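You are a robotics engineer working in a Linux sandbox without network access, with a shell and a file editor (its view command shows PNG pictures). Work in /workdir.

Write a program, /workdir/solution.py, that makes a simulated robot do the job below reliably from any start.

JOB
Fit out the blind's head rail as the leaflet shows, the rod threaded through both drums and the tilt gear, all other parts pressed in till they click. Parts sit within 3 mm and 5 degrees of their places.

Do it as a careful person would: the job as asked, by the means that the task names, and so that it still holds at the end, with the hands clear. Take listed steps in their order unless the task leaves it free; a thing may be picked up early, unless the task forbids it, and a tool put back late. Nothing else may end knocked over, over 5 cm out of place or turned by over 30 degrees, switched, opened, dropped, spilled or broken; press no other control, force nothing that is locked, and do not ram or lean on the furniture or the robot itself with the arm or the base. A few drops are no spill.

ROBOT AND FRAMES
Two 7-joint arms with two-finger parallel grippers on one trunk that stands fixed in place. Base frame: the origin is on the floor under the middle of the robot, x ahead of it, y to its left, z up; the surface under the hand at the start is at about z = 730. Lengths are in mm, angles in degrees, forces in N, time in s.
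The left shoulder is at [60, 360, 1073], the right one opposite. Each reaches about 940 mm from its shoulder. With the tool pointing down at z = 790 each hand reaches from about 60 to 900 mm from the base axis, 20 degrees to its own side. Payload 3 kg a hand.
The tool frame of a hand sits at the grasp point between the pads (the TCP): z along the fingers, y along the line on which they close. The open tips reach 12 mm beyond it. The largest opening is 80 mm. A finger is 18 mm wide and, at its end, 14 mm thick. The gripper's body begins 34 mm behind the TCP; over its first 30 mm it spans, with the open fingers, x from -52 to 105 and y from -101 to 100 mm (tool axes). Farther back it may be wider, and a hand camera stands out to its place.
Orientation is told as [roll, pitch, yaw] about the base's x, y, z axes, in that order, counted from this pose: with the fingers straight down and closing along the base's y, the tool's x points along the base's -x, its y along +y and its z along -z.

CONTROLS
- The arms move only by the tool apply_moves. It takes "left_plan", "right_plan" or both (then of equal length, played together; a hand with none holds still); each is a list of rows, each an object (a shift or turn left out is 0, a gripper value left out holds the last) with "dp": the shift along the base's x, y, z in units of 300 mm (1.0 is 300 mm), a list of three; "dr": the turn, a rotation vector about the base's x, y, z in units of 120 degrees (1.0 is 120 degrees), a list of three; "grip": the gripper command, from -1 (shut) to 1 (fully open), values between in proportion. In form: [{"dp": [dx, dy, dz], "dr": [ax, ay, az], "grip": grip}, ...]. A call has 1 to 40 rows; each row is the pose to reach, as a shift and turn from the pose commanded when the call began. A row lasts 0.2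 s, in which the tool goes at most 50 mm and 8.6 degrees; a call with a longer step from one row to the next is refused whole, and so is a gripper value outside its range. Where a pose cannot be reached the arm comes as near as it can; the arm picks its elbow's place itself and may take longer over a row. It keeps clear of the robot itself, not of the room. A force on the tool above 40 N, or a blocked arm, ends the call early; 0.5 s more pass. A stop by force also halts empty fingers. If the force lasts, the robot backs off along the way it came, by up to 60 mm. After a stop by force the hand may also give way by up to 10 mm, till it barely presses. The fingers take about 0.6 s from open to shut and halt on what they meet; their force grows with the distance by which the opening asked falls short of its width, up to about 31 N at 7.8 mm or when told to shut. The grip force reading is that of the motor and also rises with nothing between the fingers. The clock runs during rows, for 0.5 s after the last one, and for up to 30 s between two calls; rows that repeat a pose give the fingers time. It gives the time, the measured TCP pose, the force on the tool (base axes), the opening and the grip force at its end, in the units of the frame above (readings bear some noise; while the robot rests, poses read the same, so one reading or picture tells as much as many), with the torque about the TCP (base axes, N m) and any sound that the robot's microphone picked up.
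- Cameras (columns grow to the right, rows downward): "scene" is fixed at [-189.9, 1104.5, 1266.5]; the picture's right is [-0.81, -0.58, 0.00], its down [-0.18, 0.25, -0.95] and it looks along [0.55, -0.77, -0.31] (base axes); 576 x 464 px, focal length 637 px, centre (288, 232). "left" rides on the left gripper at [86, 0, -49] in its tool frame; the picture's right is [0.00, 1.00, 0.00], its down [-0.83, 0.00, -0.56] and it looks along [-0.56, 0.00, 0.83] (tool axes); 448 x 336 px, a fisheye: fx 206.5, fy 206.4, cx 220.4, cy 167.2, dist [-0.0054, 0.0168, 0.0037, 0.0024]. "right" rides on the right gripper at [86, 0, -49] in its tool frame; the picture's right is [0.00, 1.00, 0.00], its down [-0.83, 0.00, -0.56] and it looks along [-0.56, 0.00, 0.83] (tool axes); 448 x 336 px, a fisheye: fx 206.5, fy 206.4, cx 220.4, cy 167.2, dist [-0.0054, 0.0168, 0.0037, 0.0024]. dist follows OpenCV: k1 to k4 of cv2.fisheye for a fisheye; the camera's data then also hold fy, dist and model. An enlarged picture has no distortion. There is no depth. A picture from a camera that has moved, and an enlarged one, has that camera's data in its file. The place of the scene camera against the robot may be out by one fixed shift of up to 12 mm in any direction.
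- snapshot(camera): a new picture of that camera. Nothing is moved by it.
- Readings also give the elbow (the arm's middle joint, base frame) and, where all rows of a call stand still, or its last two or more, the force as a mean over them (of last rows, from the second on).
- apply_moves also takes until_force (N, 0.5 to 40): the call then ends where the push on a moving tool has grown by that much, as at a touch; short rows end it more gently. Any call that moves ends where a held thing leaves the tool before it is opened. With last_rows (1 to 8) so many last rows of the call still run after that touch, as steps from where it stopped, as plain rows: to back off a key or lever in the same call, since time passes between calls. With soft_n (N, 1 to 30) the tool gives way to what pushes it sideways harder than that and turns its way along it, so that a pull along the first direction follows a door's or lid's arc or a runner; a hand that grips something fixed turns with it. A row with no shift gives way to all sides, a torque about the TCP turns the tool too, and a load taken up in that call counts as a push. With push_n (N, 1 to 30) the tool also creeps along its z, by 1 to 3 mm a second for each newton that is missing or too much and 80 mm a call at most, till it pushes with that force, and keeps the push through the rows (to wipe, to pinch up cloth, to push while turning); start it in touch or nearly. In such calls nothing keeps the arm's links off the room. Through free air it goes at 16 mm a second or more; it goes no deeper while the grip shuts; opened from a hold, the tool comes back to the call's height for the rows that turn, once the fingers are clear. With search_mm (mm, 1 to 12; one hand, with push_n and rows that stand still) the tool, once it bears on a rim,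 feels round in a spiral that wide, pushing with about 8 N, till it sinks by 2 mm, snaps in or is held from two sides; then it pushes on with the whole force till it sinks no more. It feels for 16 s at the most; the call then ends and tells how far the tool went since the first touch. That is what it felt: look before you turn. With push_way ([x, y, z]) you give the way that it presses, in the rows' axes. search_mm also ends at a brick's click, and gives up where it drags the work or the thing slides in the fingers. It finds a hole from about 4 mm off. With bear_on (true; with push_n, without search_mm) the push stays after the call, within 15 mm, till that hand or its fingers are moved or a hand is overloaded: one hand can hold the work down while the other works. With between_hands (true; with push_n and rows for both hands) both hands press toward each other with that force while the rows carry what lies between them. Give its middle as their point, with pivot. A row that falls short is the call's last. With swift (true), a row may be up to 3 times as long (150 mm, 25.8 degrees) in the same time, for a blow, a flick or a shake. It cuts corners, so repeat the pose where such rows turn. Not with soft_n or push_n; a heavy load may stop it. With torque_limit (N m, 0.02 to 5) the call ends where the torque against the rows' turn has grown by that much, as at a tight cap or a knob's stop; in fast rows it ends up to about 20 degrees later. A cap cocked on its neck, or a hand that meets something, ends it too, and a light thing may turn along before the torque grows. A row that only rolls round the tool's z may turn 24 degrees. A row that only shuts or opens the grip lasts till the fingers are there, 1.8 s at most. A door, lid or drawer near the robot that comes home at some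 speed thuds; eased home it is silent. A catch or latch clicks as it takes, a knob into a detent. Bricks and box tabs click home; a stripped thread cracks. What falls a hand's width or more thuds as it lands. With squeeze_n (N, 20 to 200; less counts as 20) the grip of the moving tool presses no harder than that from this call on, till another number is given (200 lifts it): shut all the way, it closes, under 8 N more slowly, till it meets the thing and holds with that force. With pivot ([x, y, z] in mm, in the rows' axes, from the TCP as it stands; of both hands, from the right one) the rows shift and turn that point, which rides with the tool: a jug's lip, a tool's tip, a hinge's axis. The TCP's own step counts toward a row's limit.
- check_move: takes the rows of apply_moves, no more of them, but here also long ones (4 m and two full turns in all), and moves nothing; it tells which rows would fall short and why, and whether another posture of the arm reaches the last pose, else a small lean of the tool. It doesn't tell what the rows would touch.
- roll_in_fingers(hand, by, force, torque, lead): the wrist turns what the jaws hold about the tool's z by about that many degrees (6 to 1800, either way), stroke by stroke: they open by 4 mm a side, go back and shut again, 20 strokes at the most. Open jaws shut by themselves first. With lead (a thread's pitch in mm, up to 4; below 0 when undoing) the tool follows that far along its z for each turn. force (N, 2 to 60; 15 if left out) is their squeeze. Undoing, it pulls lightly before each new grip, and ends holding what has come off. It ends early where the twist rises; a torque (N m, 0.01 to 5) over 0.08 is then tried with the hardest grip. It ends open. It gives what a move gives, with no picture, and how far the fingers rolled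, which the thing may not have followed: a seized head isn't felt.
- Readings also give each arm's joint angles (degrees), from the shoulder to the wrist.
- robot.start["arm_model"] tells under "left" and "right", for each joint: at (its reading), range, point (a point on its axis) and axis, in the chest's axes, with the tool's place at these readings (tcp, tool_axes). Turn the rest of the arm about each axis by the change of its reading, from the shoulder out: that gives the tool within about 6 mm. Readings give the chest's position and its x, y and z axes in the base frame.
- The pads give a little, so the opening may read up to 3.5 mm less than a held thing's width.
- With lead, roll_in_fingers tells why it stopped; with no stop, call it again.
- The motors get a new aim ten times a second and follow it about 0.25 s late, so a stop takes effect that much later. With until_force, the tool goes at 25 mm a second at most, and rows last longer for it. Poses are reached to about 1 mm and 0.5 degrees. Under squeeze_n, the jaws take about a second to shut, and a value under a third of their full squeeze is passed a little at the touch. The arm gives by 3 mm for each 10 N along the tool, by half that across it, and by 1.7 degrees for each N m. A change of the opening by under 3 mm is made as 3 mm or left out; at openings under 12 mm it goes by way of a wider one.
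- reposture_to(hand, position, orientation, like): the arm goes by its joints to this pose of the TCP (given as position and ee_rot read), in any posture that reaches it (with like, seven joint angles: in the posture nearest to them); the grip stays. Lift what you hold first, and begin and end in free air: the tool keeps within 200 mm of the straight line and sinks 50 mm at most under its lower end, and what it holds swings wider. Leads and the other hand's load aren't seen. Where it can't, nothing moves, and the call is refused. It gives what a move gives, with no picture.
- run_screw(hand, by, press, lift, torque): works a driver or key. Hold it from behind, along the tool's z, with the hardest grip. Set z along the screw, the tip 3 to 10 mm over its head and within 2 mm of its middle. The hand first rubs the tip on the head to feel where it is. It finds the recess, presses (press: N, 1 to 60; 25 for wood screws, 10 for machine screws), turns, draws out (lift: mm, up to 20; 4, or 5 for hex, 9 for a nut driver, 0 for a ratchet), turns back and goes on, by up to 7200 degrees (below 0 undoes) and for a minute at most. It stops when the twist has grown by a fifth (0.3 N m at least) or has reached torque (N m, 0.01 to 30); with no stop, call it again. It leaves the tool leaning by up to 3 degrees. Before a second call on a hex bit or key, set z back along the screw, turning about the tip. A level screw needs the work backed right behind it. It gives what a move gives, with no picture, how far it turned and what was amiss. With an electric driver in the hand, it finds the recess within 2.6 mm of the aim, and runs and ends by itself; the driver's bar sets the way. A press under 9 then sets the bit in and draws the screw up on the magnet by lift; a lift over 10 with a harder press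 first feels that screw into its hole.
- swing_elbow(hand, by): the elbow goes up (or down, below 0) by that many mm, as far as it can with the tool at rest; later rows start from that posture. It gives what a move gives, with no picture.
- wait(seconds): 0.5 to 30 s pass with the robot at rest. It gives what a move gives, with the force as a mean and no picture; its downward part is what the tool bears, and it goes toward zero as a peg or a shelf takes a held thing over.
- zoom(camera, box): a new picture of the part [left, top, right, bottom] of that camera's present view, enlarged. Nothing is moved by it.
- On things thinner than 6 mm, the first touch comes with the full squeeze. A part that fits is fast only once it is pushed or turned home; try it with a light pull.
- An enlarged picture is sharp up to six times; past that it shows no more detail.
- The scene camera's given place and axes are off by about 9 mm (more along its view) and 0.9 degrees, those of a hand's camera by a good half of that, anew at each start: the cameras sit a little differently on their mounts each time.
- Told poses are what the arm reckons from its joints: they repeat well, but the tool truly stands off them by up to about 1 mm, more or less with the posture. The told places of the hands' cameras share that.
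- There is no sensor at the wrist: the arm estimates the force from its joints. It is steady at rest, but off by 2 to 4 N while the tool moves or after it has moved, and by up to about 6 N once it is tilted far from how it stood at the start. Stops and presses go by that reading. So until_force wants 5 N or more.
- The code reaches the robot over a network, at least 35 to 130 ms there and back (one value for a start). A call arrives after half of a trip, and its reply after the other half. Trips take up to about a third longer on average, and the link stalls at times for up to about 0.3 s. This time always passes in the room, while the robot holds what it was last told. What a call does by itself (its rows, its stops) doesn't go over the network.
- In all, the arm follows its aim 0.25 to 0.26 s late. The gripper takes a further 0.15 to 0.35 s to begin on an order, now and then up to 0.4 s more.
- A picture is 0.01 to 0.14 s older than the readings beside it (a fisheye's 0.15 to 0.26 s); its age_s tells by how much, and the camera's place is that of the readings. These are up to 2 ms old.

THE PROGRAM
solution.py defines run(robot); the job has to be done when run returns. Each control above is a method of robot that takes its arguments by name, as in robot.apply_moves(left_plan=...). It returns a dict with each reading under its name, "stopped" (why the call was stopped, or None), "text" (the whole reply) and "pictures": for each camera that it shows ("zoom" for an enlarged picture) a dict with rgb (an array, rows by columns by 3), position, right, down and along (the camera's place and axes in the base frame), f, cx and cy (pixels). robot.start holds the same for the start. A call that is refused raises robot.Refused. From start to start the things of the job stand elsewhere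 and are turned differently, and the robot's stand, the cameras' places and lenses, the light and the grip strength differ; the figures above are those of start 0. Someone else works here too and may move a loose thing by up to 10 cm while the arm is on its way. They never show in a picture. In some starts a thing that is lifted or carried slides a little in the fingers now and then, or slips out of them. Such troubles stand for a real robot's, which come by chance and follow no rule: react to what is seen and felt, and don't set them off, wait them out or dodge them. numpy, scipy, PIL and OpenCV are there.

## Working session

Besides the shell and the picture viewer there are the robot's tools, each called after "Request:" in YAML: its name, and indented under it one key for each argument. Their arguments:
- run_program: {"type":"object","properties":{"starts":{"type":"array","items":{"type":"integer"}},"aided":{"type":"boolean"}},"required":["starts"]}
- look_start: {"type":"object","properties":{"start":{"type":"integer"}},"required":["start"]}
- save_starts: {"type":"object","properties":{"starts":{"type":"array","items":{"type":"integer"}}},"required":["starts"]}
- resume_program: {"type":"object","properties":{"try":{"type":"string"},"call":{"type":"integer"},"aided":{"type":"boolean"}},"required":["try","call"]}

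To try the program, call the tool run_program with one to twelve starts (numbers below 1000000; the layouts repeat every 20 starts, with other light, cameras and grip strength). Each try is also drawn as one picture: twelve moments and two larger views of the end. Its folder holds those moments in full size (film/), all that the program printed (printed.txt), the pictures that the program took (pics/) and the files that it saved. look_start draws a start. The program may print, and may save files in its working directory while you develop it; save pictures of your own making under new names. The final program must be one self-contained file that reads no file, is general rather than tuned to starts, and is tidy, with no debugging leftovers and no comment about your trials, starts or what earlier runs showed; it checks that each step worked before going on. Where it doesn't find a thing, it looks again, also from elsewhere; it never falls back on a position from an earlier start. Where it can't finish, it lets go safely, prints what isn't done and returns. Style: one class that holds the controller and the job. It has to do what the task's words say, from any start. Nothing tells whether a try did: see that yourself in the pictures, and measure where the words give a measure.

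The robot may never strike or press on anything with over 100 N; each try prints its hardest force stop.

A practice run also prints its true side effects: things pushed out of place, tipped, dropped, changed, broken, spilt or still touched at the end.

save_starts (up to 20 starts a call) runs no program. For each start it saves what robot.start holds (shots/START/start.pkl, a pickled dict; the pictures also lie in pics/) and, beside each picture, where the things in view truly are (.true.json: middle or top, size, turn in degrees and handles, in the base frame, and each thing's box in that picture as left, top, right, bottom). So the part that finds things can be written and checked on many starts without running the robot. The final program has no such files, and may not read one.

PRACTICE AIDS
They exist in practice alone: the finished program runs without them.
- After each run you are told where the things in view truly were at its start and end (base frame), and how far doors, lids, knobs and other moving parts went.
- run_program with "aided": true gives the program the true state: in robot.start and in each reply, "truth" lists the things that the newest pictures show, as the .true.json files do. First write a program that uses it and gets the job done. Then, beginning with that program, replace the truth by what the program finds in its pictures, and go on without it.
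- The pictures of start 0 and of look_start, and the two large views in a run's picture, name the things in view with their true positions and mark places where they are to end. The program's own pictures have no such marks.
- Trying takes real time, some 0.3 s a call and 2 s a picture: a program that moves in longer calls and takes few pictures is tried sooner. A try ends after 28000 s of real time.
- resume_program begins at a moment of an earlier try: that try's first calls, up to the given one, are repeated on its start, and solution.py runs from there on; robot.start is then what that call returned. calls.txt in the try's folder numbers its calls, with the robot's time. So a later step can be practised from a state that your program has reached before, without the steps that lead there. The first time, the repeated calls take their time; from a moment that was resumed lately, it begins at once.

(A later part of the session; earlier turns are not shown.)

View /workdir/runs/036_start60010/film.png

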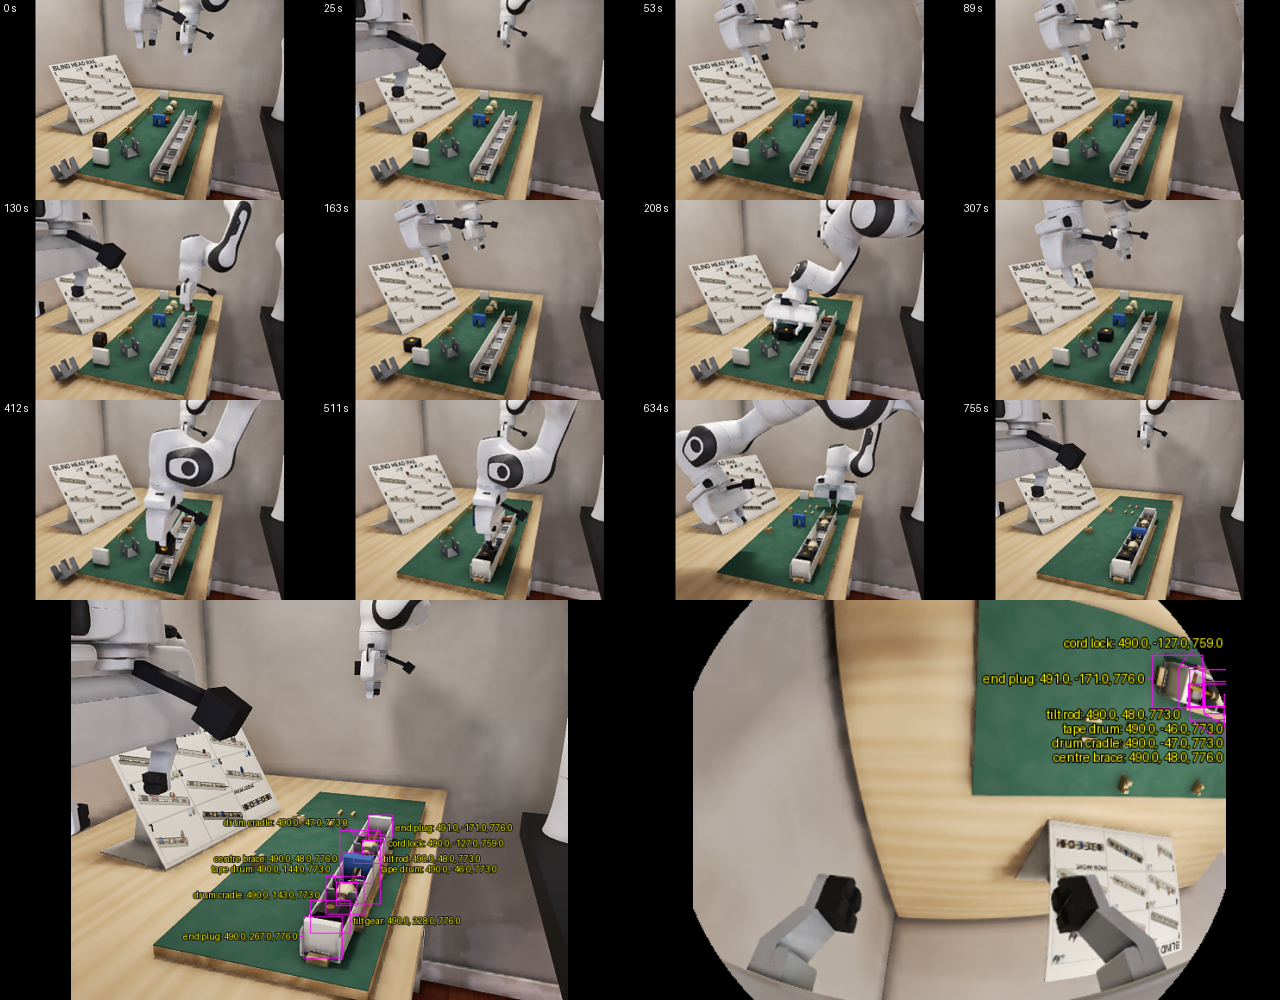

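Request:
run_program:
  starts: [62012,63013,64014,65015,66016,67017,68018,69019,70110,71206,72303,73407]

```text
start 62012: the program ran to its end; ended at 477 s after 283 calls; force stops 0; side effects: none; picture: runs/037_start62012/film.png
truly, at the start (base frame, mm): tape drum middle [448.0, -168.0, 766.0], turned -90.0 degrees; tape drum middle [448.0, -253.0, 766.0], turned -90.0 degrees; tilt rod middle [541.0, -33.0, 769.0], turned -90.0 degrees; cord lock middle [442.0, 170.0, 756.0], turned 120.0 degrees; end plug middle [530.0, 307.0, 773.0], turned -90.0 degrees; drum cradle middle [426.0, 244.0, 769.0], turned 119.0 degrees; end plug middle [530.0, -373.0, 773.0], turned -90.0 degrees; drum cradle middle [465.0, 46.0, 769.0], turned 14.0 degrees; tilt gear middle [614.0, 239.0, 755.0], turned -114.0 degrees; centre brace middle [448.0, -13.0, 773.0], turned -90.0 degrees; teal work board middle [420.0, -33.0, 751.0], turned -90.0 degrees; head rail middle [340.0, 97.0, 768.0], turned -90.0 degrees; leaflet middle [793.0, 10.0, 863.0], turned -103.0 degrees
truly, at the end (base frame, mm): tape drum middle [340.0, 194.0, 773.0], turned 90.0 degrees; tape drum middle [340.0, 4.0, 773.0], turned -90.0 degrees; tilt rod middle [340.0, 98.0, 773.0], turned -90.0 degrees; cord lock middle [340.0, -77.0, 759.0], turned 90.0 degrees; end plug middle [340.0, 317.0, 776.0], turned 90.0 degrees; drum cradle middle [340.0, 193.0, 773.0], turned 90.0 degrees; end plug middle [340.0, -121.0, 776.0], turned -90.0 degrees; drum cradle middle [340.0, 3.0, 773.0], turned 90.0 degrees; tilt gear middle [340.0, 278.0, 776.0], turned -90.0 degrees; centre brace middle [340.0, 98.0, 776.0], turned -90.0 degrees
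The head rail is fitted out.

start 63013: the program ran to its end; ended at 541 s after 291 calls; force stops 0; side effects: none; picture: runs/037_start63013/film.png
truly, at the start (base frame, mm): tape drum middle [448.0, -118.0, 766.0], turned -90.0 degrees; tape drum middle [448.0, -203.0, 766.0], turned -90.0 degrees; tilt rod middle [541.0, 17.0, 769.0], turned -90.0 degrees; cord lock middle [402.0, -20.0, 756.0], turned 10.0 degrees; end plug middle [530.0, 357.0, 773.0], turned -90.0 degrees; drum cradle middle [483.0, 409.0, 769.0], turned 51.0 degrees; end plug middle [530.0, -323.0, 773.0], turned -90.0 degrees; drum cradle middle [448.0, 190.0, 769.0], turned -118.0 degrees; tilt gear middle [507.0, 307.0, 773.0], turned 89.0 degrees; centre brace middle [448.0, 37.0, 773.0], turned -90.0 degrees; head rail middle [340.0, 147.0, 768.0], turned -90.0 degrees; teal work board middle [420.0, 17.0, 751.0], turned -90.0 degrees; leaflet middle [771.0, 76.0, 863.0], turned -107.0 degrees
truly, at the end (base frame, mm): tape drum middle [339.0, 244.0, 773.0], turned 90.0 degrees; tape drum middle [339.0, 54.0, 773.0], turned -90.0 degrees; tilt rod middle [339.0, 146.0, 773.0], turned -90.0 degrees; cord lock middle [339.0, -27.0, 759.0], turned 90.0 degrees; end plug middle [339.0, 367.0, 776.0], turned 90.0 degrees; drum cradle middle [339.0, 243.0, 773.0], turned 90.0 degrees; end plug middle [339.0, -71.0, 776.0], turned -90.0 degrees; drum cradle middle [339.0, 53.0, 773.0], turned -90.0 degrees; tilt gear middle [339.0, 328.0, 776.0], turned 90.0 degrees; centre brace middle [339.0, 148.0, 776.0], turned -90.0 degrees
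The head rail is fitted out.

start 64014: the program ran to its end; ended at 496 s after 270 calls; force stops 0; side effects: none; picture: runs/037_start64014/film.png
truly, at the start (base frame, mm): tape drum middle [498.0, -168.0, 766.0], turned -90.0 degrees; tape drum middle [498.0, -253.0, 766.0], turned -90.0 degrees; tilt rod middle [591.0, -33.0, 769.0], turned -90.0 degrees; cord lock middle [512.0, -357.0, 756.0], turned -28.0 degrees; end plug middle [580.0, 307.0, 773.0], turned -90.0 degrees; drum cradle middle [507.0, 386.0, 762.0], turned -168.0 degrees; end plug middle [580.0, -373.0, 773.0], turned -90.0 degrees; drum cradle middle [491.0, 140.0, 769.0], turned 146.0 degrees; tilt gear middle [622.0, 255.0, 773.0], turned 100.0 degrees; centre brace middle [498.0, -13.0, 773.0], turned -90.0 degrees; leaflet middle [779.0, -125.0, 863.0], turned -88.0 degrees; head rail middle [390.0, 97.0, 768.0], turned -90.0 degrees; teal work board middle [470.0, -33.0, 751.0], turned -90.0 degrees
truly, at the end (base frame, mm): tape drum middle [390.0, 194.0, 773.0], turned -90.0 degrees; tape drum middle [390.0, 4.0, 773.0], turned -90.0 degrees; tilt rod middle [390.0, 98.0, 773.0], turned -90.0 degrees; cord lock middle [390.0, -77.0, 759.0], turned -90.0 degrees; end plug middle [389.0, 317.0, 776.0], turned -90.0 degrees; drum cradle middle [390.0, 193.0, 773.0], turned -90.0 degrees; end plug middle [390.0, -121.0, 776.0], turned -90.0 degrees; drum cradle middle [390.0, 3.0, 773.0], turned 90.0 degrees; tilt gear middle [389.0, 278.0, 776.0], turned 90.0 degrees; centre brace middle [390.0, 98.0, 776.0], turned -90.0 degrees
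end plug: the left hand was stopped: stopped in row 3 (left hand): the held thing left the tool; the commanded pose is now the measured one
The head rail is fitted out.

start 65015: the program ran to its end; ended at 479 s after 276 calls; force stops 0; side effects: none; picture: runs/037_start65015/film.png
truly, at the start (base frame, mm): tape drum middle [498.0, -168.0, 766.0], turned -90.0 degrees; tape drum middle [498.0, -253.0, 766.0], turned -90.0 degrees; tilt rod middle [591.0, -33.0, 769.0], turned -90.0 degrees; cord lock middle [431.0, -181.0, 756.0], turned 38.0 degrees; end plug middle [580.0, 307.0, 773.0], turned -90.0 degrees; drum cradle middle [484.0, 208.0, 769.0], turned -168.0 degrees; end plug middle [580.0, -373.0, 773.0], turned -90.0 degrees; drum cradle middle [511.0, 62.0, 769.0], turned 149.0 degrees; tilt gear middle [597.0, 260.0, 773.0], turned 94.0 degrees; centre brace middle [498.0, -13.0, 773.0], turned -90.0 degrees; teal work board middle [470.0, -33.0, 751.0], turned -90.0 degrees; leaflet middle [834.0, -60.0, 863.0], turned -91.0 degrees; head rail middle [390.0, 97.0, 768.0], turned -90.0 degrees
truly, at the end (base frame, mm): tape drum middle [390.0, 193.0, 773.0], turned -90.0 degrees; tape drum middle [391.0, 4.0, 773.0], turned -90.0 degrees; tilt rod middle [390.0, 98.0, 773.0], turned -90.0 degrees; cord lock middle [391.0, -77.0, 759.0], turned -90.0 degrees; end plug middle [390.0, 317.0, 776.0], turned -90.0 degrees; drum cradle middle [390.0, 193.0, 773.0], turned -90.0 degrees; end plug middle [391.0, -121.0, 776.0], turned -90.0 degrees; drum cradle middle [391.0, 3.0, 773.0], turned 90.0 degrees; tilt gear middle [390.0, 278.0, 776.0], turned 90.0 degrees; centre brace middle [390.0, 98.0, 776.0], turned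 -90.0 degrees
tilt rod: it is held too far forward to reach through the drum
The head rail is fitted out.

start 66016: the program ran to its end; ended at 565 s after 286 calls; force stops 0; side effects: none; picture: runs/037_start66016/film.png
truly, at the start (base frame, mm): tape drum middle [498.0, -118.0, 766.0], turned -90.0 degrees; tape drum middle [498.0, -203.0, 766.0], turned -90.0 degrees; tilt rod middle [591.0, 17.0, 769.0], turned -90.0 degrees; cord lock middle [403.0, -171.0, 756.0], turned 166.0 degrees; end plug middle [580.0, 357.0, 773.0], turned -90.0 degrees; drum cradle middle [482.0, 105.0, 769.0], turned -30.0 degrees; end plug middle [580.0, -323.0, 773.0], turned -90.0 degrees; drum cradle middle [550.0, 466.0, 753.0], turned 73.0 degrees; tilt gear middle [654.0, 252.0, 755.0], turned 80.0 degrees; centre brace middle [498.0, 37.0, 773.0], turned -90.0 degrees; teal work board middle [470.0, 17.0, 751.0], turned -90.0 degrees; head rail middle [390.0, 147.0, 768.0], turned -90.0 degrees; leaflet middle [831.0, 59.0, 863.0], turned -82.0 degrees
truly, at the end (base frame, mm): tape drum middle [389.0, 244.0, 773.0], turned -90.0 degrees; tape drum middle [390.0, 54.0, 773.0], turned -90.0 degrees; tilt rod middle [389.0, 147.0, 773.0], turned -90.0 degrees; cord lock middle [390.0, -27.0, 759.0], turned 90.0 degrees; end plug middle [389.0, 366.0, 776.0], turned -90.0 degrees; drum cradle middle [390.0, 53.0, 773.0], turned -90.0 degrees; end plug middle [390.0, -71.0, 776.0], turned -90.0 degrees; drum cradle middle [389.0, 243.0, 773.0], turned 90.0 degrees; tilt gear middle [389.0, 328.0, 776.0], turned 91.0 degrees; centre brace middle [390.0, 148.0, 776.0], turned -90.0 degrees
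drum cradle: the left hand was stopped: stopped in row 3 (left hand): the held thing left the tool; the commanded pose is now the measured one
centre brace: it is no longer where it was found
The head rail is fitted out.

start 67017: the program ran to its end; ended at 516 s after 285 calls; force stops 0; side effects: none; picture: runs/037_start67017/film.png
truly, at the start (base frame, mm): tape drum middle [448.0, -168.0, 766.0], turned -90.0 degrees; tape drum middle [448.0, -253.0, 766.0], turned -90.0 degrees; tilt rod middle [541.0, -33.0, 769.0], turned -90.0 degrees; cord lock middle [432.0, -92.0, 756.0], turned 28.0 degrees; end plug middle [530.0, 307.0, 773.0], turned -90.0 degrees; drum cradle middle [454.0, 311.0, 769.0], turned -56.0 degrees; end plug middle [530.0, -373.0, 773.0], turned -90.0 degrees; drum cradle middle [427.0, 165.0, 769.0], turned 140.0 degrees; tilt gear middle [566.0, 261.0, 773.0], turned 74.0 degrees; centre brace middle [448.0, -13.0, 773.0], turned -90.0 degrees; leaflet middle [792.0, 15.0, 863.0], turned -71.0 degrees; teal work board middle [420.0, -33.0, 751.0], turned -90.0 degrees; head rail middle [340.0, 97.0, 768.0], turned -90.0 degrees
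truly, at the end (base frame, mm): tape drum middle [340.0, 194.0, 773.0], turned 90.0 degrees; tape drum middle [340.0, 4.0, 773.0], turned -90.0 degrees; tilt rod middle [340.0, 98.0, 773.0], turned -90.0 degrees; cord lock middle [340.0, -77.0, 759.0], turned -90.0 degrees; end plug middle [339.0, 317.0, 776.0], turned -89.0 degrees; drum cradle middle [339.0, 193.0, 773.0], turned -90.0 degrees; end plug middle [340.0, -121.0, 776.0], turned -90.0 degrees; drum cradle middle [340.0, 3.0, 773.0], turned 90.0 degrees; tilt gear middle [339.0, 278.0, 776.0], turned 90.0 degrees; centre brace middle [340.0, 98.0, 776.0], turned -90.0 degrees
The head rail is fitted out.

start 68018: the program ran to its end; ended at 555 s after 295 calls; force stops 0; side effects: none; picture: runs/037_start68018/film.png
truly, at the start (base frame, mm): tape drum middle [448.0, -68.0, 766.0], turned -90.0 degrees; tape drum middle [448.0, -153.0, 766.0], turned -90.0 degrees; tilt rod middle [541.0, 67.0, 769.0], turned -90.0 degrees; cord lock middle [455.0, 206.0, 756.0], turned 132.0 degrees; end plug middle [530.0, 407.0, 773.0], turned -90.0 degrees; drum cradle middle [470.0, 324.0, 769.0], turned -23.0 degrees; end plug middle [530.0, -273.0, 773.0], turned -90.0 degrees; drum cradle middle [390.0, -122.0, 769.0], turned -167.0 degrees; tilt gear middle [605.0, 59.0, 755.0], turned -35.0 degrees; centre brace middle [448.0, 87.0, 773.0], turned -90.0 degrees; head rail middle [340.0, 197.0, 768.0], turned -90.0 degrees; teal work board middle [420.0, 67.0, 751.0], turned -90.0 degrees; leaflet middle [793.0, 99.0, 863.0], turned -87.0 degrees
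truly, at the end (base frame, mm): tape drum middle [340.0, 294.0, 773.0], turned -90.0 degrees; tape drum middle [340.0, 104.0, 773.0], turned 90.0 degrees; tilt rod middle [340.0, 197.0, 773.0], turned -90.0 degrees; cord lock middle [340.0, 23.0, 759.0], turned 90.0 degrees; end plug middle [339.0, 417.0, 776.0], turned 90.0 degrees; drum cradle middle [339.0, 293.0, 773.0], turned 90.0 degrees; end plug middle [340.0, -20.0, 776.0], turned -90.0 degrees; drum cradle middle [340.0, 103.0, 773.0], turned -90.0 degrees; tilt gear middle [339.0, 378.0, 776.0], turned 90.0 degrees; centre brace middle [340.0, 198.0, 776.0], turned -90.0 degrees
The head rail is fitted out.

start 69019: the program ran to its end; ended at 482 s after 267 calls; force stops 0; side effects: none; picture: runs/037_start69019/film.png
truly, at the start (base frame, mm): tape drum middle [598.0, -118.0, 766.0], turned -90.0 degrees; tape drum middle [598.0, -203.0, 766.0], turned -90.0 degrees; tilt rod middle [691.0, 17.0, 769.0], turned -90.0 degrees; cord lock middle [562.0, -26.0, 756.0], turned 47.0 degrees; end plug middle [680.0, 357.0, 773.0], turned -90.0 degrees; drum cradle middle [622.0, 96.0, 769.0], turned 85.0 degrees; end plug middle [680.0, -323.0, 773.0], turned -90.0 degrees; drum cradle middle [642.0, 445.0, 759.0], turned -96.0 degrees; tilt gear middle [674.0, 266.0, 773.0], turned -69.0 degrees; centre brace middle [598.0, 37.0, 773.0], turned -90.0 degrees; head rail middle [490.0, 147.0, 768.0], turned -90.0 degrees; teal work board middle [570.0, 17.0, 751.0], turned -90.0 degrees; leaflet middle [908.0, 62.0, 863.0], turned -90.0 degrees
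truly, at the end (base frame, mm): tape drum middle [490.0, 243.0, 773.0], turned -90.0 degrees; tape drum middle [490.0, 53.0, 773.0], turned -90.0 degrees; tilt rod middle [490.0, 146.0, 773.0], turned -90.0 degrees; cord lock middle [490.0, -28.0, 759.0], turned 90.0 degrees; end plug middle [491.0, 366.0, 776.0], turned -91.0 degrees; drum cradle middle [490.0, 52.0, 773.0], turned 90.0 degrees; end plug middle [490.0, -71.0, 776.0], turned -90.0 degrees; drum cradle middle [490.0, 242.0, 773.0], turned -90.0 degrees; tilt gear middle [491.0, 327.0, 776.0], turned -90.0 degrees; centre brace middle [490.0, 147.0, 776.0], turned -90.0 degrees
tilt rod: it is held too far forward to reach through the drum
The head rail is fitted out.

start 70110: the program ran to its end; ended at 526 s after 286 calls; force stops 0; side effects: none; picture: runs/037_start70110/film.png
truly, at the start (base frame, mm): tape drum middle [598.0, -218.0, 766.0], turned -90.0 degrees; tape drum middle [598.0, -303.0, 766.0], turned -90.0 degrees; tilt rod middle [691.0, -83.0, 769.0], turned -90.0 degrees; cord lock middle [584.0, -113.0, 756.0], turned 12.0 degrees; end plug middle [680.0, 257.0, 773.0], turned -90.0 degrees; drum cradle middle [756.0, 325.0, 759.0], turned -10.0 degrees; end plug middle [680.0, -423.0, 773.0], turned -90.0 degrees; drum cradle middle [622.0, 178.0, 769.0], turned 49.0 degrees; tilt gear middle [757.0, 136.0, 755.0], turned -171.0 degrees; centre brace middle [598.0, -63.0, 773.0], turned -90.0 degrees; head rail middle [490.0, 47.0, 768.0], turned -90.0 degrees; teal work board middle [570.0, -83.0, 751.0], turned -90.0 degrees; leaflet middle [922.0, -140.0, 863.0], turned -101.0 degrees
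truly, at the end (base frame, mm): tape drum middle [491.0, 144.0, 773.0], turned -90.0 degrees; tape drum middle [490.0, -46.0, 773.0], turned -90.0 degrees; tilt rod middle [490.0, 48.0, 773.0], turned -90.0 degrees; cord lock middle [490.0, -127.0, 759.0], turned -90.0 degrees; end plug middle [491.0, 266.0, 776.0], turned -91.0 degrees; drum cradle middle [490.0, 143.0, 773.0], turned 90.0 degrees; end plug middle [490.0, -170.0, 776.0], turned -90.0 degrees; drum cradle middle [490.0, -47.0, 773.0], turned 90.0 degrees; tilt gear middle [491.0, 228.0, 776.0], turned -90.0 degrees; centre brace middle [490.0, 48.0, 776.0], turned -90.0 degrees
tilt rod: it is not home
The head rail is fitted out.

start 71206: the program ran to its end; ended at 538 s after 300 calls; force stops 0; side effects: none; picture: runs/037_start71206/film.png
truly, at the start (base frame, mm): tape drum middle [448.0, -168.0, 766.0], turned -90.0 degrees; tape drum middle [448.0, -253.0, 766.0], turned -90.0 degrees; tilt rod middle [541.0, -33.0, 769.0], turned -90.0 degrees; cord lock middle [412.0, -77.0, 756.0], turned 111.0 degrees; end plug middle [530.0, 307.0, 773.0], turned -90.0 degrees; drum cradle middle [574.0, 392.0, 760.0], turned -180.0 degrees; end plug middle [530.0, -373.0, 773.0], turned -90.0 degrees; drum cradle middle [455.0, 99.0, 769.0], turned -109.0 degrees; tilt gear middle [625.0, 269.0, 755.0], turned 146.0 degrees; centre brace middle [448.0, -13.0, 773.0], turned -90.0 degrees; leaflet middle [754.0, -119.0, 863.0], turned -93.0 degrees; head rail middle [340.0, 97.0, 768.0], turned -90.0 degrees
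truly, at the end (base frame, mm): tape drum middle [340.0, 194.0, 773.0], turned 90.0 degrees; tape drum middle [340.0, 4.0, 773.0], turned -90.0 degrees; tilt rod middle [340.0, 99.0, 773.0], turned -90.0 degrees; cord lock middle [340.0, -77.0, 759.0], turned 90.0 degrees; end plug middle [339.0, 317.0, 776.0], turned 90.0 degrees; drum cradle middle [339.0, 193.0, 773.0], turned -90.0 degrees; end plug middle [340.0, -121.0, 776.0], turned -90.0 degrees; drum cradle middle [340.0, 3.0, 773.0], turned -90.0 degrees; tilt gear middle [339.0, 278.0, 776.0], turned 90.0 degrees; centre brace middle [340.0, 98.0, 776.0], turned -90.0 degrees
cord lock: the fingers did not get hold of it
The head rail is fitted out.

start 72303: the program ran to its end; ended at 582 s after 306 calls; force stops 0; side effects: none; picture: runs/037_start72303/film.png
truly, at the start (base frame, mm): tape drum middle [498.0, -118.0, 766.0], turned -90.0 degrees; tape drum middle [498.0, -203.0, 766.0], turned -90.0 degrees; tilt rod middle [591.0, 17.0, 769.0], turned -90.0 degrees; cord lock middle [425.0, -189.0, 756.0], turned 62.0 degrees; end plug middle [580.0, 357.0, 773.0], turned -90.0 degrees; drum cradle middle [603.0, 433.0, 764.0], turned 49.0 degrees; end plug middle [580.0, -323.0, 773.0], turned -90.0 degrees; drum cradle middle [522.0, 153.0, 769.0], turned -56.0 degrees; tilt gear middle [683.0, 269.0, 755.0], turned -110.0 degrees; centre brace middle [498.0, 37.0, 773.0], turned -90.0 degrees; teal work board middle [470.0, 17.0, 751.0], turned -90.0 degrees; head rail middle [390.0, 147.0, 768.0], turned -90.0 degrees; leaflet middle [841.0, -1.0, 863.0], turned -100.0 degrees
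truly, at the end (base frame, mm): tape drum middle [389.0, 244.0, 774.0], turned -90.0 degrees; tape drum middle [389.0, 54.0, 773.0], turned -90.0 degrees; tilt rod middle [389.0, 148.0, 773.0], turned -90.0 degrees; cord lock middle [389.0, -27.0, 759.0], turned 90.0 degrees; end plug middle [389.0, 367.0, 776.0], turned -90.0 degrees; drum cradle middle [389.0, 243.0, 773.0], turned 90.0 degrees; end plug middle [389.0, -71.0, 776.0], turned -90.0 degrees; drum cradle middle [389.0, 53.0, 773.0], turned -90.0 degrees; tilt gear middle [389.0, 328.0, 776.0], turned -90.0 degrees; centre brace middle [389.0, 148.0, 776.0], turned -90.0 degrees
cord lock: the left hand was stopped: stopped in row 5 (left hand): the held thing left the tool; the commanded pose is now the measured one
drum cradle: the left hand was stopped: stopped in row 7 (left hand): the held thing left the tool; the commanded pose is now the measured one
tilt rod: the right hand was stopped: stopped in row 11 (right hand): the held thing left the tool; the commanded pose is now the measured one
The head rail is fitted out.

start 73407: the program ran to its end; ended at 525 s after 289 calls; force stops 0; side effects: none; picture: runs/037_start73407/film.png
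truly, at the start (base frame, mm): tape drum middle [548.0, -268.0, 766.0], turned -90.0 degrees; tape drum middle [548.0, -353.0, 766.0], turned -90.0 degrees; tilt rod middle [641.0, -133.0, 769.0], turned -90.0 degrees; cord lock middle [464.0, -369.0, 756.0], turned 124.0 degrees; end plug middle [630.0, 207.0, 773.0], turned -90.0 degrees; drum cradle middle [596.0, 289.0, 762.0], turned -47.0 degrees; end plug middle [630.0, -473.0, 773.0], turned -90.0 degrees; drum cradle middle [519.0, -33.0, 769.0], turned -175.0 degrees; tilt gear middle [715.0, 80.0, 747.0], turned 94.0 degrees; centre brace middle [548.0, -113.0, 773.0], turned -90.0 degrees; teal work board middle [520.0, -133.0, 751.0], turned -90.0 degrees; head rail middle [440.0, -3.0, 768.0], turned -90.0 degrees; leaflet middle [851.0, -126.0, 863.0], turned -91.0 degrees
truly, at the end (base frame, mm): tape drum middle [440.0, 93.0, 773.0], turned -90.0 degrees; tape drum middle [440.0, -97.0, 773.0], turned -90.0 degrees; tilt rod middle [440.0, -2.0, 773.0], turned -90.0 degrees; cord lock middle [440.0, -178.0, 759.0], turned 90.0 degrees; end plug middle [439.0, 216.0, 776.0], turned -90.0 degrees; drum cradle middle [440.0, 92.0, 773.0], turned -90.0 degrees; end plug middle [440.0, -221.0, 776.0], turned -90.0 degrees; drum cradle middle [440.0, -98.0, 773.0], turned 90.0 degrees; tilt gear middle [439.0, 177.0, 776.0], turned 91.0 degrees; centre brace middle [440.0, -3.0, 776.0], turned -90.0 degrees
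cord lock: the fingers did not get hold of it
The head rail is fitted out.
```

```bash
cd /workdir; python3 - <<'E'
import numpy as np
D={
62012:((420,-33),[(340,194,773,90),(340,4,773,-90),(340,98,773,-90),(340,-77,759,90),(340,317,776,90),(340,193,773,90),(340,-121,776,-90),(340,3,773,90),(340,278,776,-90),(340,98,776,-90)]),
63013:((420,17),[(339,244,773,90),(339,54,773,-90),(339,146,773,-90),(339,-27,759,90),(339,367,776,90),(339,243,773,90),(339,-71,776,-90),(339,53,773,-90),(339,328,776,90),(339,148,776,-90)]),
64014:((470,-33),[(390,194,773,-90),(390,4,773,-90),(390,98,773,-90),(390,-77,759,-90),(389,317,776,-90),(390,193,773,-90),(390,-121,776,-90),(390,3,773,90),(389,278,776,90),(390,98,776,-90)]),
65015:((470,-33),[(390,193,773,-90),(391,4,773,-90),(390,98,773,-90),(391,-77,759,-90),(390,317,776,-90),(390,193,773,-90),(391,-121,776,-90),(391,3,773,90),(390,278,776,90),(390,98,776,-90)]),
66016:((470,17),[(389,244,773,-90),(390,54,773,-90),(389,147,773,-90),(390,-27,759,90),(389,366,776,-90),(389,243,773,90),(390,-71,776,-90),(390,53,773,-90),(389,328,776,91),(390,148,776,-90)]),
67017:((420,-33),[(340,194,773,90),(340,4,773,-90),(340,98,773,-90),(340,-77,759,-90),(339,317,776,-89),(339,193,773,-90),(340,-121,776,-90),(340,3,773,90),(339,278,776,90),(340,98,776,-90)]),
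68018:((420,67),[(340,294,773,-90),(340,104,773,90),(340,197,773,-90),(340,23,759,90),(339,417,776,90),(339,293,773,90),(340,-20,776,-90),(340,103,773,-90),(339,378,776,90),(340,198,776,-90)]),
69019:((570,17),[(490,243,773,-90),(490,53,773,-90),(490,146,773,-90),(490,-28,759,90),(491,366,776,-91),(490,242,773,-90),(490,-71,776,-90),(490,52,773,90),(491,327,776,-90),(490,147,776,-90)]),
70110:((570,-83),[(491,144,773,-90),(490,-46,773,-90),(490,48,773,-90),(490,-127,759,-90),(491,266,776,-91),(490,143,773,90),(490,-170,776,-90),(490,-47,773,90),(491,228,776,-90),(490,48,776,-90)]),
71206:((420,-33),[(340,194,773,90),(340,4,773,-90),(340,99,773,-90),(340,-77,759,90),(339,317,776,90),(339,193,773,-90),(340,-121,776,-90),(340,3,773,-90),(339,278,776,90),(340,98,776,-90)]),
72303:((470,17),[(389,244,774,-90),(389,54,773,-90),(389,148,773,-90),(389,-27,759,90),(389,367,776,-90),(389,243,773,90),(389,-71,776,-90),(389,53,773,-90),(389,328,776,-90),(389,148,776,-90)]),
73407:((520,-133),[(440,93,773,-90),(440,-97,773,-90),(440,-2,773,-90),(440,-178,759,90),(439,216,776,-90),(440,92,773,-90),(440,-221,776,-90),(440,-98,773,90),(439,177,776,91),(440,-3,776,-90)]),
}
Y=[95,-95,0,-175,219,95,-219,-95,180,0];Z=[773,773,773,759,776,773,776,773,776,776]
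for s,(b,e) in D.items():
    e=np.array(e,float);goal=np.c_[[b[0]-80]*10,b[1]+130+np.array(Y),Z]
    d=e[:,:3]-goal; rail=np.median(d[3:],0)*(1,1,0)
    print(s,'worst vs rail as it started %.1f mm; vs rail as it ended %.1f mm; worst turn %d deg'%(np.linalg.norm(d,axis=1).max(),np.linalg.norm(d-rail,axis=1).max(),np.abs(np.abs(e[:,3])-90).max()))
E
for r in 036_start56006 037_start71206 037_start73407; do echo == $r; sed -n 28,52p runs/$r/calls.txt | cut -c1-200; done
```

```text
62012 worst vs rail as it started 2.0 mm; vs rail as it ended 1.0 mm; worst turn 0 deg
63013 worst vs rail as it started 2.2 mm; vs rail as it ended 2.0 mm; worst turn 0 deg
64014 worst vs rail as it started 2.0 mm; vs rail as it ended 1.0 mm; worst turn 0 deg
65015 worst vs rail as it started 2.2 mm; vs rail as it ended 1.4 mm; worst turn 0 deg
66016 worst vs rail as it started 2.2 mm; vs rail as it ended 1.4 mm; worst turn 1 deg
67017 worst vs rail as it started 2.0 mm; vs rail as it ended 1.0 mm; worst turn 1 deg
68018 worst vs rail as it started 2.0 mm; vs rail as it ended 1.0 mm; worst turn 0 deg
69019 worst vs rail as it started 1.0 mm; vs rail as it ended 1.0 mm; worst turn 1 deg
70110 worst vs rail as it started 2.2 mm; vs rail as it ended 1.4 mm; worst turn 1 deg
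71206 worst vs rail as it started 2.0 mm; vs rail as it ended 1.0 mm; worst turn 0 deg
72303 worst vs rail as it started 2.4 mm; vs rail as it ended 1.4 mm; worst turn 0 deg
73407 worst vs rail as it started 1.0 mm; vs rail as it ended 1.0 mm; worst turn 1 deg
== 036_start56006
28 48.8 s snapshot
29 52.1 s zoom
30 52.2 s zoom
31 53.9 s zoom
32 54.0 s zoom
33 55.5 s zoom
34 55.6 s zoom
35 56.8 s zoom
36 56.8 s zoom
37 63.1 s zoom
38 63.2 s zoom
39 69.0 s zoom
40 71.4 s zoom
41 71.5 s zoom
42 83.2 s zoom
43 83.3 s zoom
44 102.7 s zoom
45 102.7 s zoom
46 108.2 s apply_moves
47 110.2 s apply_moves
48 110.3 s zoom
49 113.9 s apply_moves
50 115.4 s apply_moves
51 117.0 s apply_moves
52 118.8 s apply_moves
== 037_start71206
28 49.0 s snapshot
29 54.0 s zoom
30 54.1 s zoom
31 56.0 s zoom
32 56.1 s zoom
33 59.1 s zoom
34 59.2 s zoom
35 60.5 s zoom
36 60.6 s zoom
37 62.6 s zoom
38 62.7 s zoom
39 64.3 s zoom
40 67.3 s zoom
41 67.4 s zoom
42 70.5 s zoom
43 70.6 s zoom
44 72.9 s zoom
45 73.0 s zoom
46 76.5 s apply_moves
47 78.6 s apply_moves
48 78.7 s zoom
49 82.8 s apply_moves
50 83.8 s apply_moves
51 85.6 s apply_moves
52 87.6 s apply_moves
== 037_start73407
28 49.9 s snapshot
29 53.7 s zoom
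30 53.8 s zoom
31 55.7 s zoom
32 55.8 s zoom
33 57.4 s zoom
34 57.5 s zoom
35 58.8 s zoom
36 58.9 s zoom
37 60.8 s zoom
38 60.9 s zoom
39 62.4 s zoom
40 65.5 s zoom
41 65.6 s zoom
42 68.7 s zoom
43 68.8 s zoom
44 74.8 s zoom
45 74.8 s zoom
46 78.8 s apply_moves
47 81.1 s apply_moves
48 81.2 s zoom
49 84.8 s apply_moves
50 86.7 s apply_moves
51 88.1 s apply_moves
52 89.8 s apply_moves
```

```bash
cd /workdir; for r in 036_start56006 037_start71206 037_start73407; do echo == $r; sed -n 46,75p runs/$r/calls.txt | tr '\n' ';' | cut -c1-900; echo; ls runs/$r/pics | grep png | sed -n 25,60p | tr '\n' ' '; echo; done; cat dev/mont.py
```

```text
== 036_start56006
46 108.2 s apply_moves;47 110.2 s apply_moves;48 110.3 s zoom;49 113.9 s apply_moves;50 115.4 s apply_moves;51 117.0 s apply_moves;52 118.8 s apply_moves;53 120.8 s apply_moves;54 123.0 s apply_moves;55 123.0 s snapshot;56 123.1 s snapshot;57 124.2 s zoom;58 124.2 s zoom;59 129.8 s zoom;60 129.9 s zoom;61 135.7 s zoom;62 135.8 s zoom;63 140.3 s zoom;64 144.9 s apply_moves;65 146.9 s apply_moves;66 147.0 s zoom;67 150.7 s apply_moves;68 152.0 s apply_moves;69 153.2 s apply_moves;70 155.2 s apply_moves;71 155.3 s zoom;72 156.5 s apply_moves;73 157.5 s apply_moves;74 158.4 s apply_moves;75 161.2 s apply_moves;

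044_zoom.png 045_zoom.png 047_zoom.png 048_zoom.png 050_zoom.png 051_zoom.png 052_zoom.png 054_zoom.png 055_zoom.png 057_zoom.png 061_zoom.png 070_left.png 071_right.png 072_zoom.png 073_zoom.png 074_zoom.png 076_zoom.png 077_zoom.png 078_zoom.png 079_zoom.png 083_zoom.png 089_zoom.png 098_zoom.png 102_zoom.png 108_zoom.png 117_zoom.png 128_zoom.png 140_left.png 141_right.png 142_zoom.png 143_zoom.png 146_zoom.png 152_zoom.png 161_zoom.png 175_zoom.png 181_zoom.png 
== 037_start71206
46 76.5 s apply_moves;47 78.6 s apply_moves;48 78.7 s zoom;49 82.8 s apply_moves;50 83.8 s apply_moves;51 85.6 s apply_moves;52 87.6 s apply_moves;53 89.9 s apply_moves;54 89.9 s snapshot;55 90.0 s snapshot;56 91.2 s zoom;57 91.3 s zoom;58 97.3 s zoom;59 99.8 s zoom;60 99.9 s zoom;61 105.9 s zoom;62 106.0 s zoom;63 112.5 s zoom;64 118.3 s apply_moves;65 120.5 s apply_moves;66 120.6 s zoom;67 124.3 s apply_moves;68 125.6 s apply_moves;69 126.8 s apply_moves;70 128.9 s apply_moves;71 129.0 s zoom;72 130.2 s apply_moves;73 131.2 s apply_moves;74 132.2 s apply_moves;75 135.0 s apply_moves;

045_zoom.png 046_zoom.png 047_zoom.png 048_zoom.png 050_zoom.png 051_zoom.png 052_zoom.png 054_zoom.png 055_zoom.png 056_zoom.png 060_zoom.png 068_left.png 069_right.png 070_zoom.png 071_zoom.png 072_zoom.png 074_zoom.png 075_zoom.png 076_zoom.png 078_zoom.png 079_zoom.png 084_zoom.png 090_zoom.png 099_zoom.png 103_zoom.png 109_zoom.png 119_zoom.png 130_zoom.png 136_zoom.png 146_zoom.png 153_zoom.png 160_zoom.png 166_zoom.png 175_zoom.png 177_zoom.png 183_zoom.png 
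== 037_start73407
46 78.8 s apply_moves;47 81.1 s apply_moves;48 81.2 s zoom;49 84.8 s apply_moves;50 86.7 s apply_moves;51 88.1 s apply_moves;52 89.8 s apply_moves;53 92.9 s apply_moves;54 95.7 s apply_moves;55 95.8 s snapshot;56 95.9 s snapshot;57 97.0 s zoom;58 97.1 s zoom;59 108.0 s apply_moves;60 110.7 s apply_moves;61 110.9 s zoom;62 114.5 s apply_moves;63 115.9 s apply_moves;64 117.1 s apply_moves;65 119.3 s apply_moves;66 119.4 s zoom;67 120.6 s apply_moves;68 121.6 s apply_moves;69 122.5 s apply_moves;70 125.3 s apply_moves;71 128.9 s apply_moves;72 130.3 s apply_moves;73 132.0 s apply_moves;74 132.1 s zoom;75 139.4 s apply_moves;

045_zoom.png 046_zoom.png 047_zoom.png 048_zoom.png 049_zoom.png 051_zoom.png 052_zoom.png 053_zoom.png 054_zoom.png 056_zoom.png 060_zoom.png 069_left.png 070_right.png 071_zoom.png 072_zoom.png 076_zoom.png 082_zoom.png 092_zoom.png 096_zoom.png 102_zoom.png 111_zoom.png 117_zoom.png 125_zoom.png 131_zoom.png 140_zoom.png 142_zoom.png 148_zoom.png 157_zoom.png 159_zoom.png 165_zoom.png 174_zoom.png 178_zoom.png 183_zoom.png 190_zoom.png 192_zoom.png 197_zoom.png 
import sys
from PIL import Image, ImageDraw
# usage: mont.py out cols [rot] [s=scale] files...
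out=sys.argv[1]; cols=int(sys.argv[2]); a=sys.argv[3:]
rot=False; sc=1
if a[0]=='rot': rot=True; a=a[1:]
if a[0].startswith('s='): sc=float(a[0][2:]); a=a[1:]
ims=[Image.open(f).convert('RGB') for f in a]
if sc!=1: ims=[i.resize((int(i.width*sc),int(i.height*sc)),Image.LANCZOS) for i in ims]
w=max(i.width for i in ims); h=max(i.height for i in ims)
W=Image.new('RGB',(w*cols,h*((len(ims)+cols-1)//cols)))
for k,i in enumerate(ims):
    if rot: i=i.rotate(180)
    ImageDraw.Draw(i).text((3,3),a[k].split('/')[-1][:-4],fill=(255,0,255))
    W.paste(i,(w*(k%cols),h*(k//cols)))
W.save(out)
```

```bash
cd /workdir; python3 dev/mont.py /tmp/m.png 3 s=0.6 runs/036_start56006/pics/061_zoom.png runs/037_start71206/pics/060_zoom.png runs/037_start73407/pics/060_zoom.png runs/036_start56006/pics/083_zoom.png runs/037_start71206/pics/084_zoom.png runs/037_start73407/pics/076_zoom.png; python3 -c "
from PIL import Image; print(Image.open('/tmp/m.png').size)"
```

```text
(804, 536)
```

View /tmp/m.png

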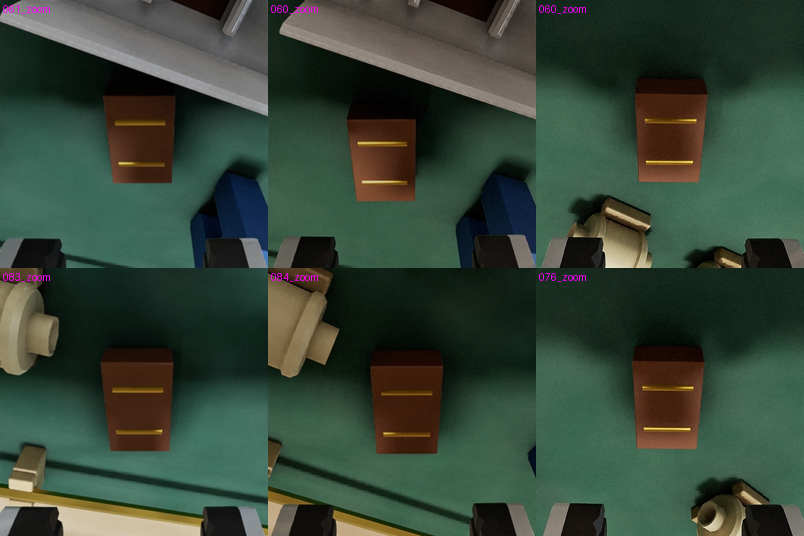

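View /workdir/runs/037_start72303/film.png

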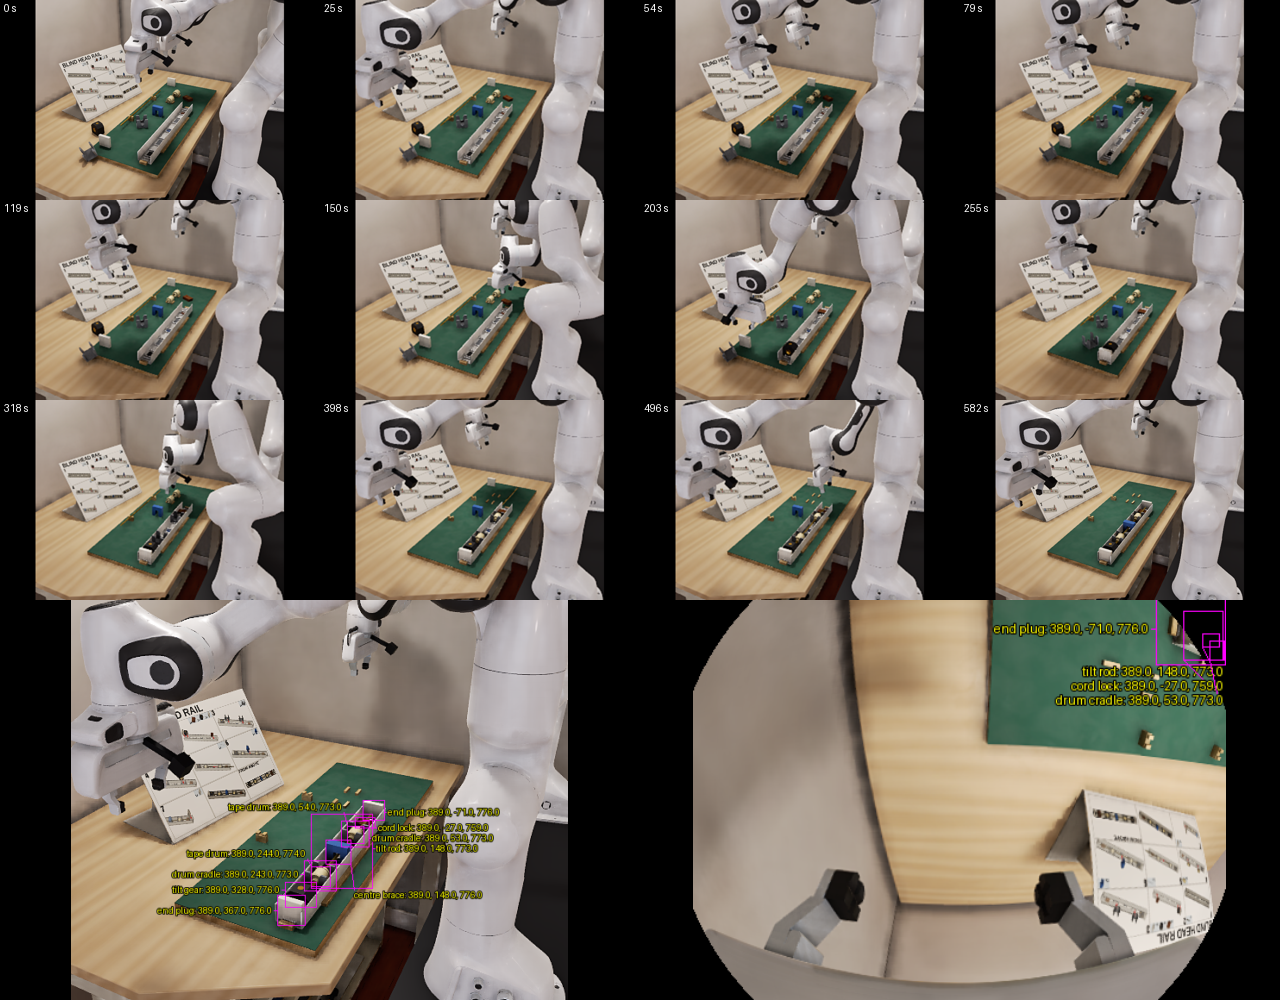

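```bash
cd /workdir; for r in runs/036_start50000 runs/037_start73407; do cmp solution.py $r/solution.py && echo same as $r; done; tail -4 solution.py; grep -c "^class " solution.py; echo drops; grep -c "left the tool" runs/03[67]_*/printed.txt | grep -v ":0"; echo other; cat runs/03[67]_*/printed.txt | grep -v "left the tool" | sort | uniq -c
```

```text
same as runs/036_start50000
same as runs/037_start73407


def run(robot):
    RailFitter(robot).work()
1
drops
runs/036_start53003/printed.txt:1
runs/036_start55005/printed.txt:1
runs/036_start56006/printed.txt:1
runs/036_start57007/printed.txt:1
runs/036_start60010/printed.txt:2
runs/036_start61011/printed.txt:1
runs/037_start64014/printed.txt:1
runs/037_start66016/printed.txt:1
runs/037_start72303/printed.txt:3
other
     24 The head rail is fitted out.
      1 centre brace: it is no longer where it was found
      3 cord lock: the fingers did not get hold of it
      1 drum cradle: it is no longer where it was found
      2 tilt rod: it is held too far forward to reach through the drum
      1 tilt rod: it is not home
```

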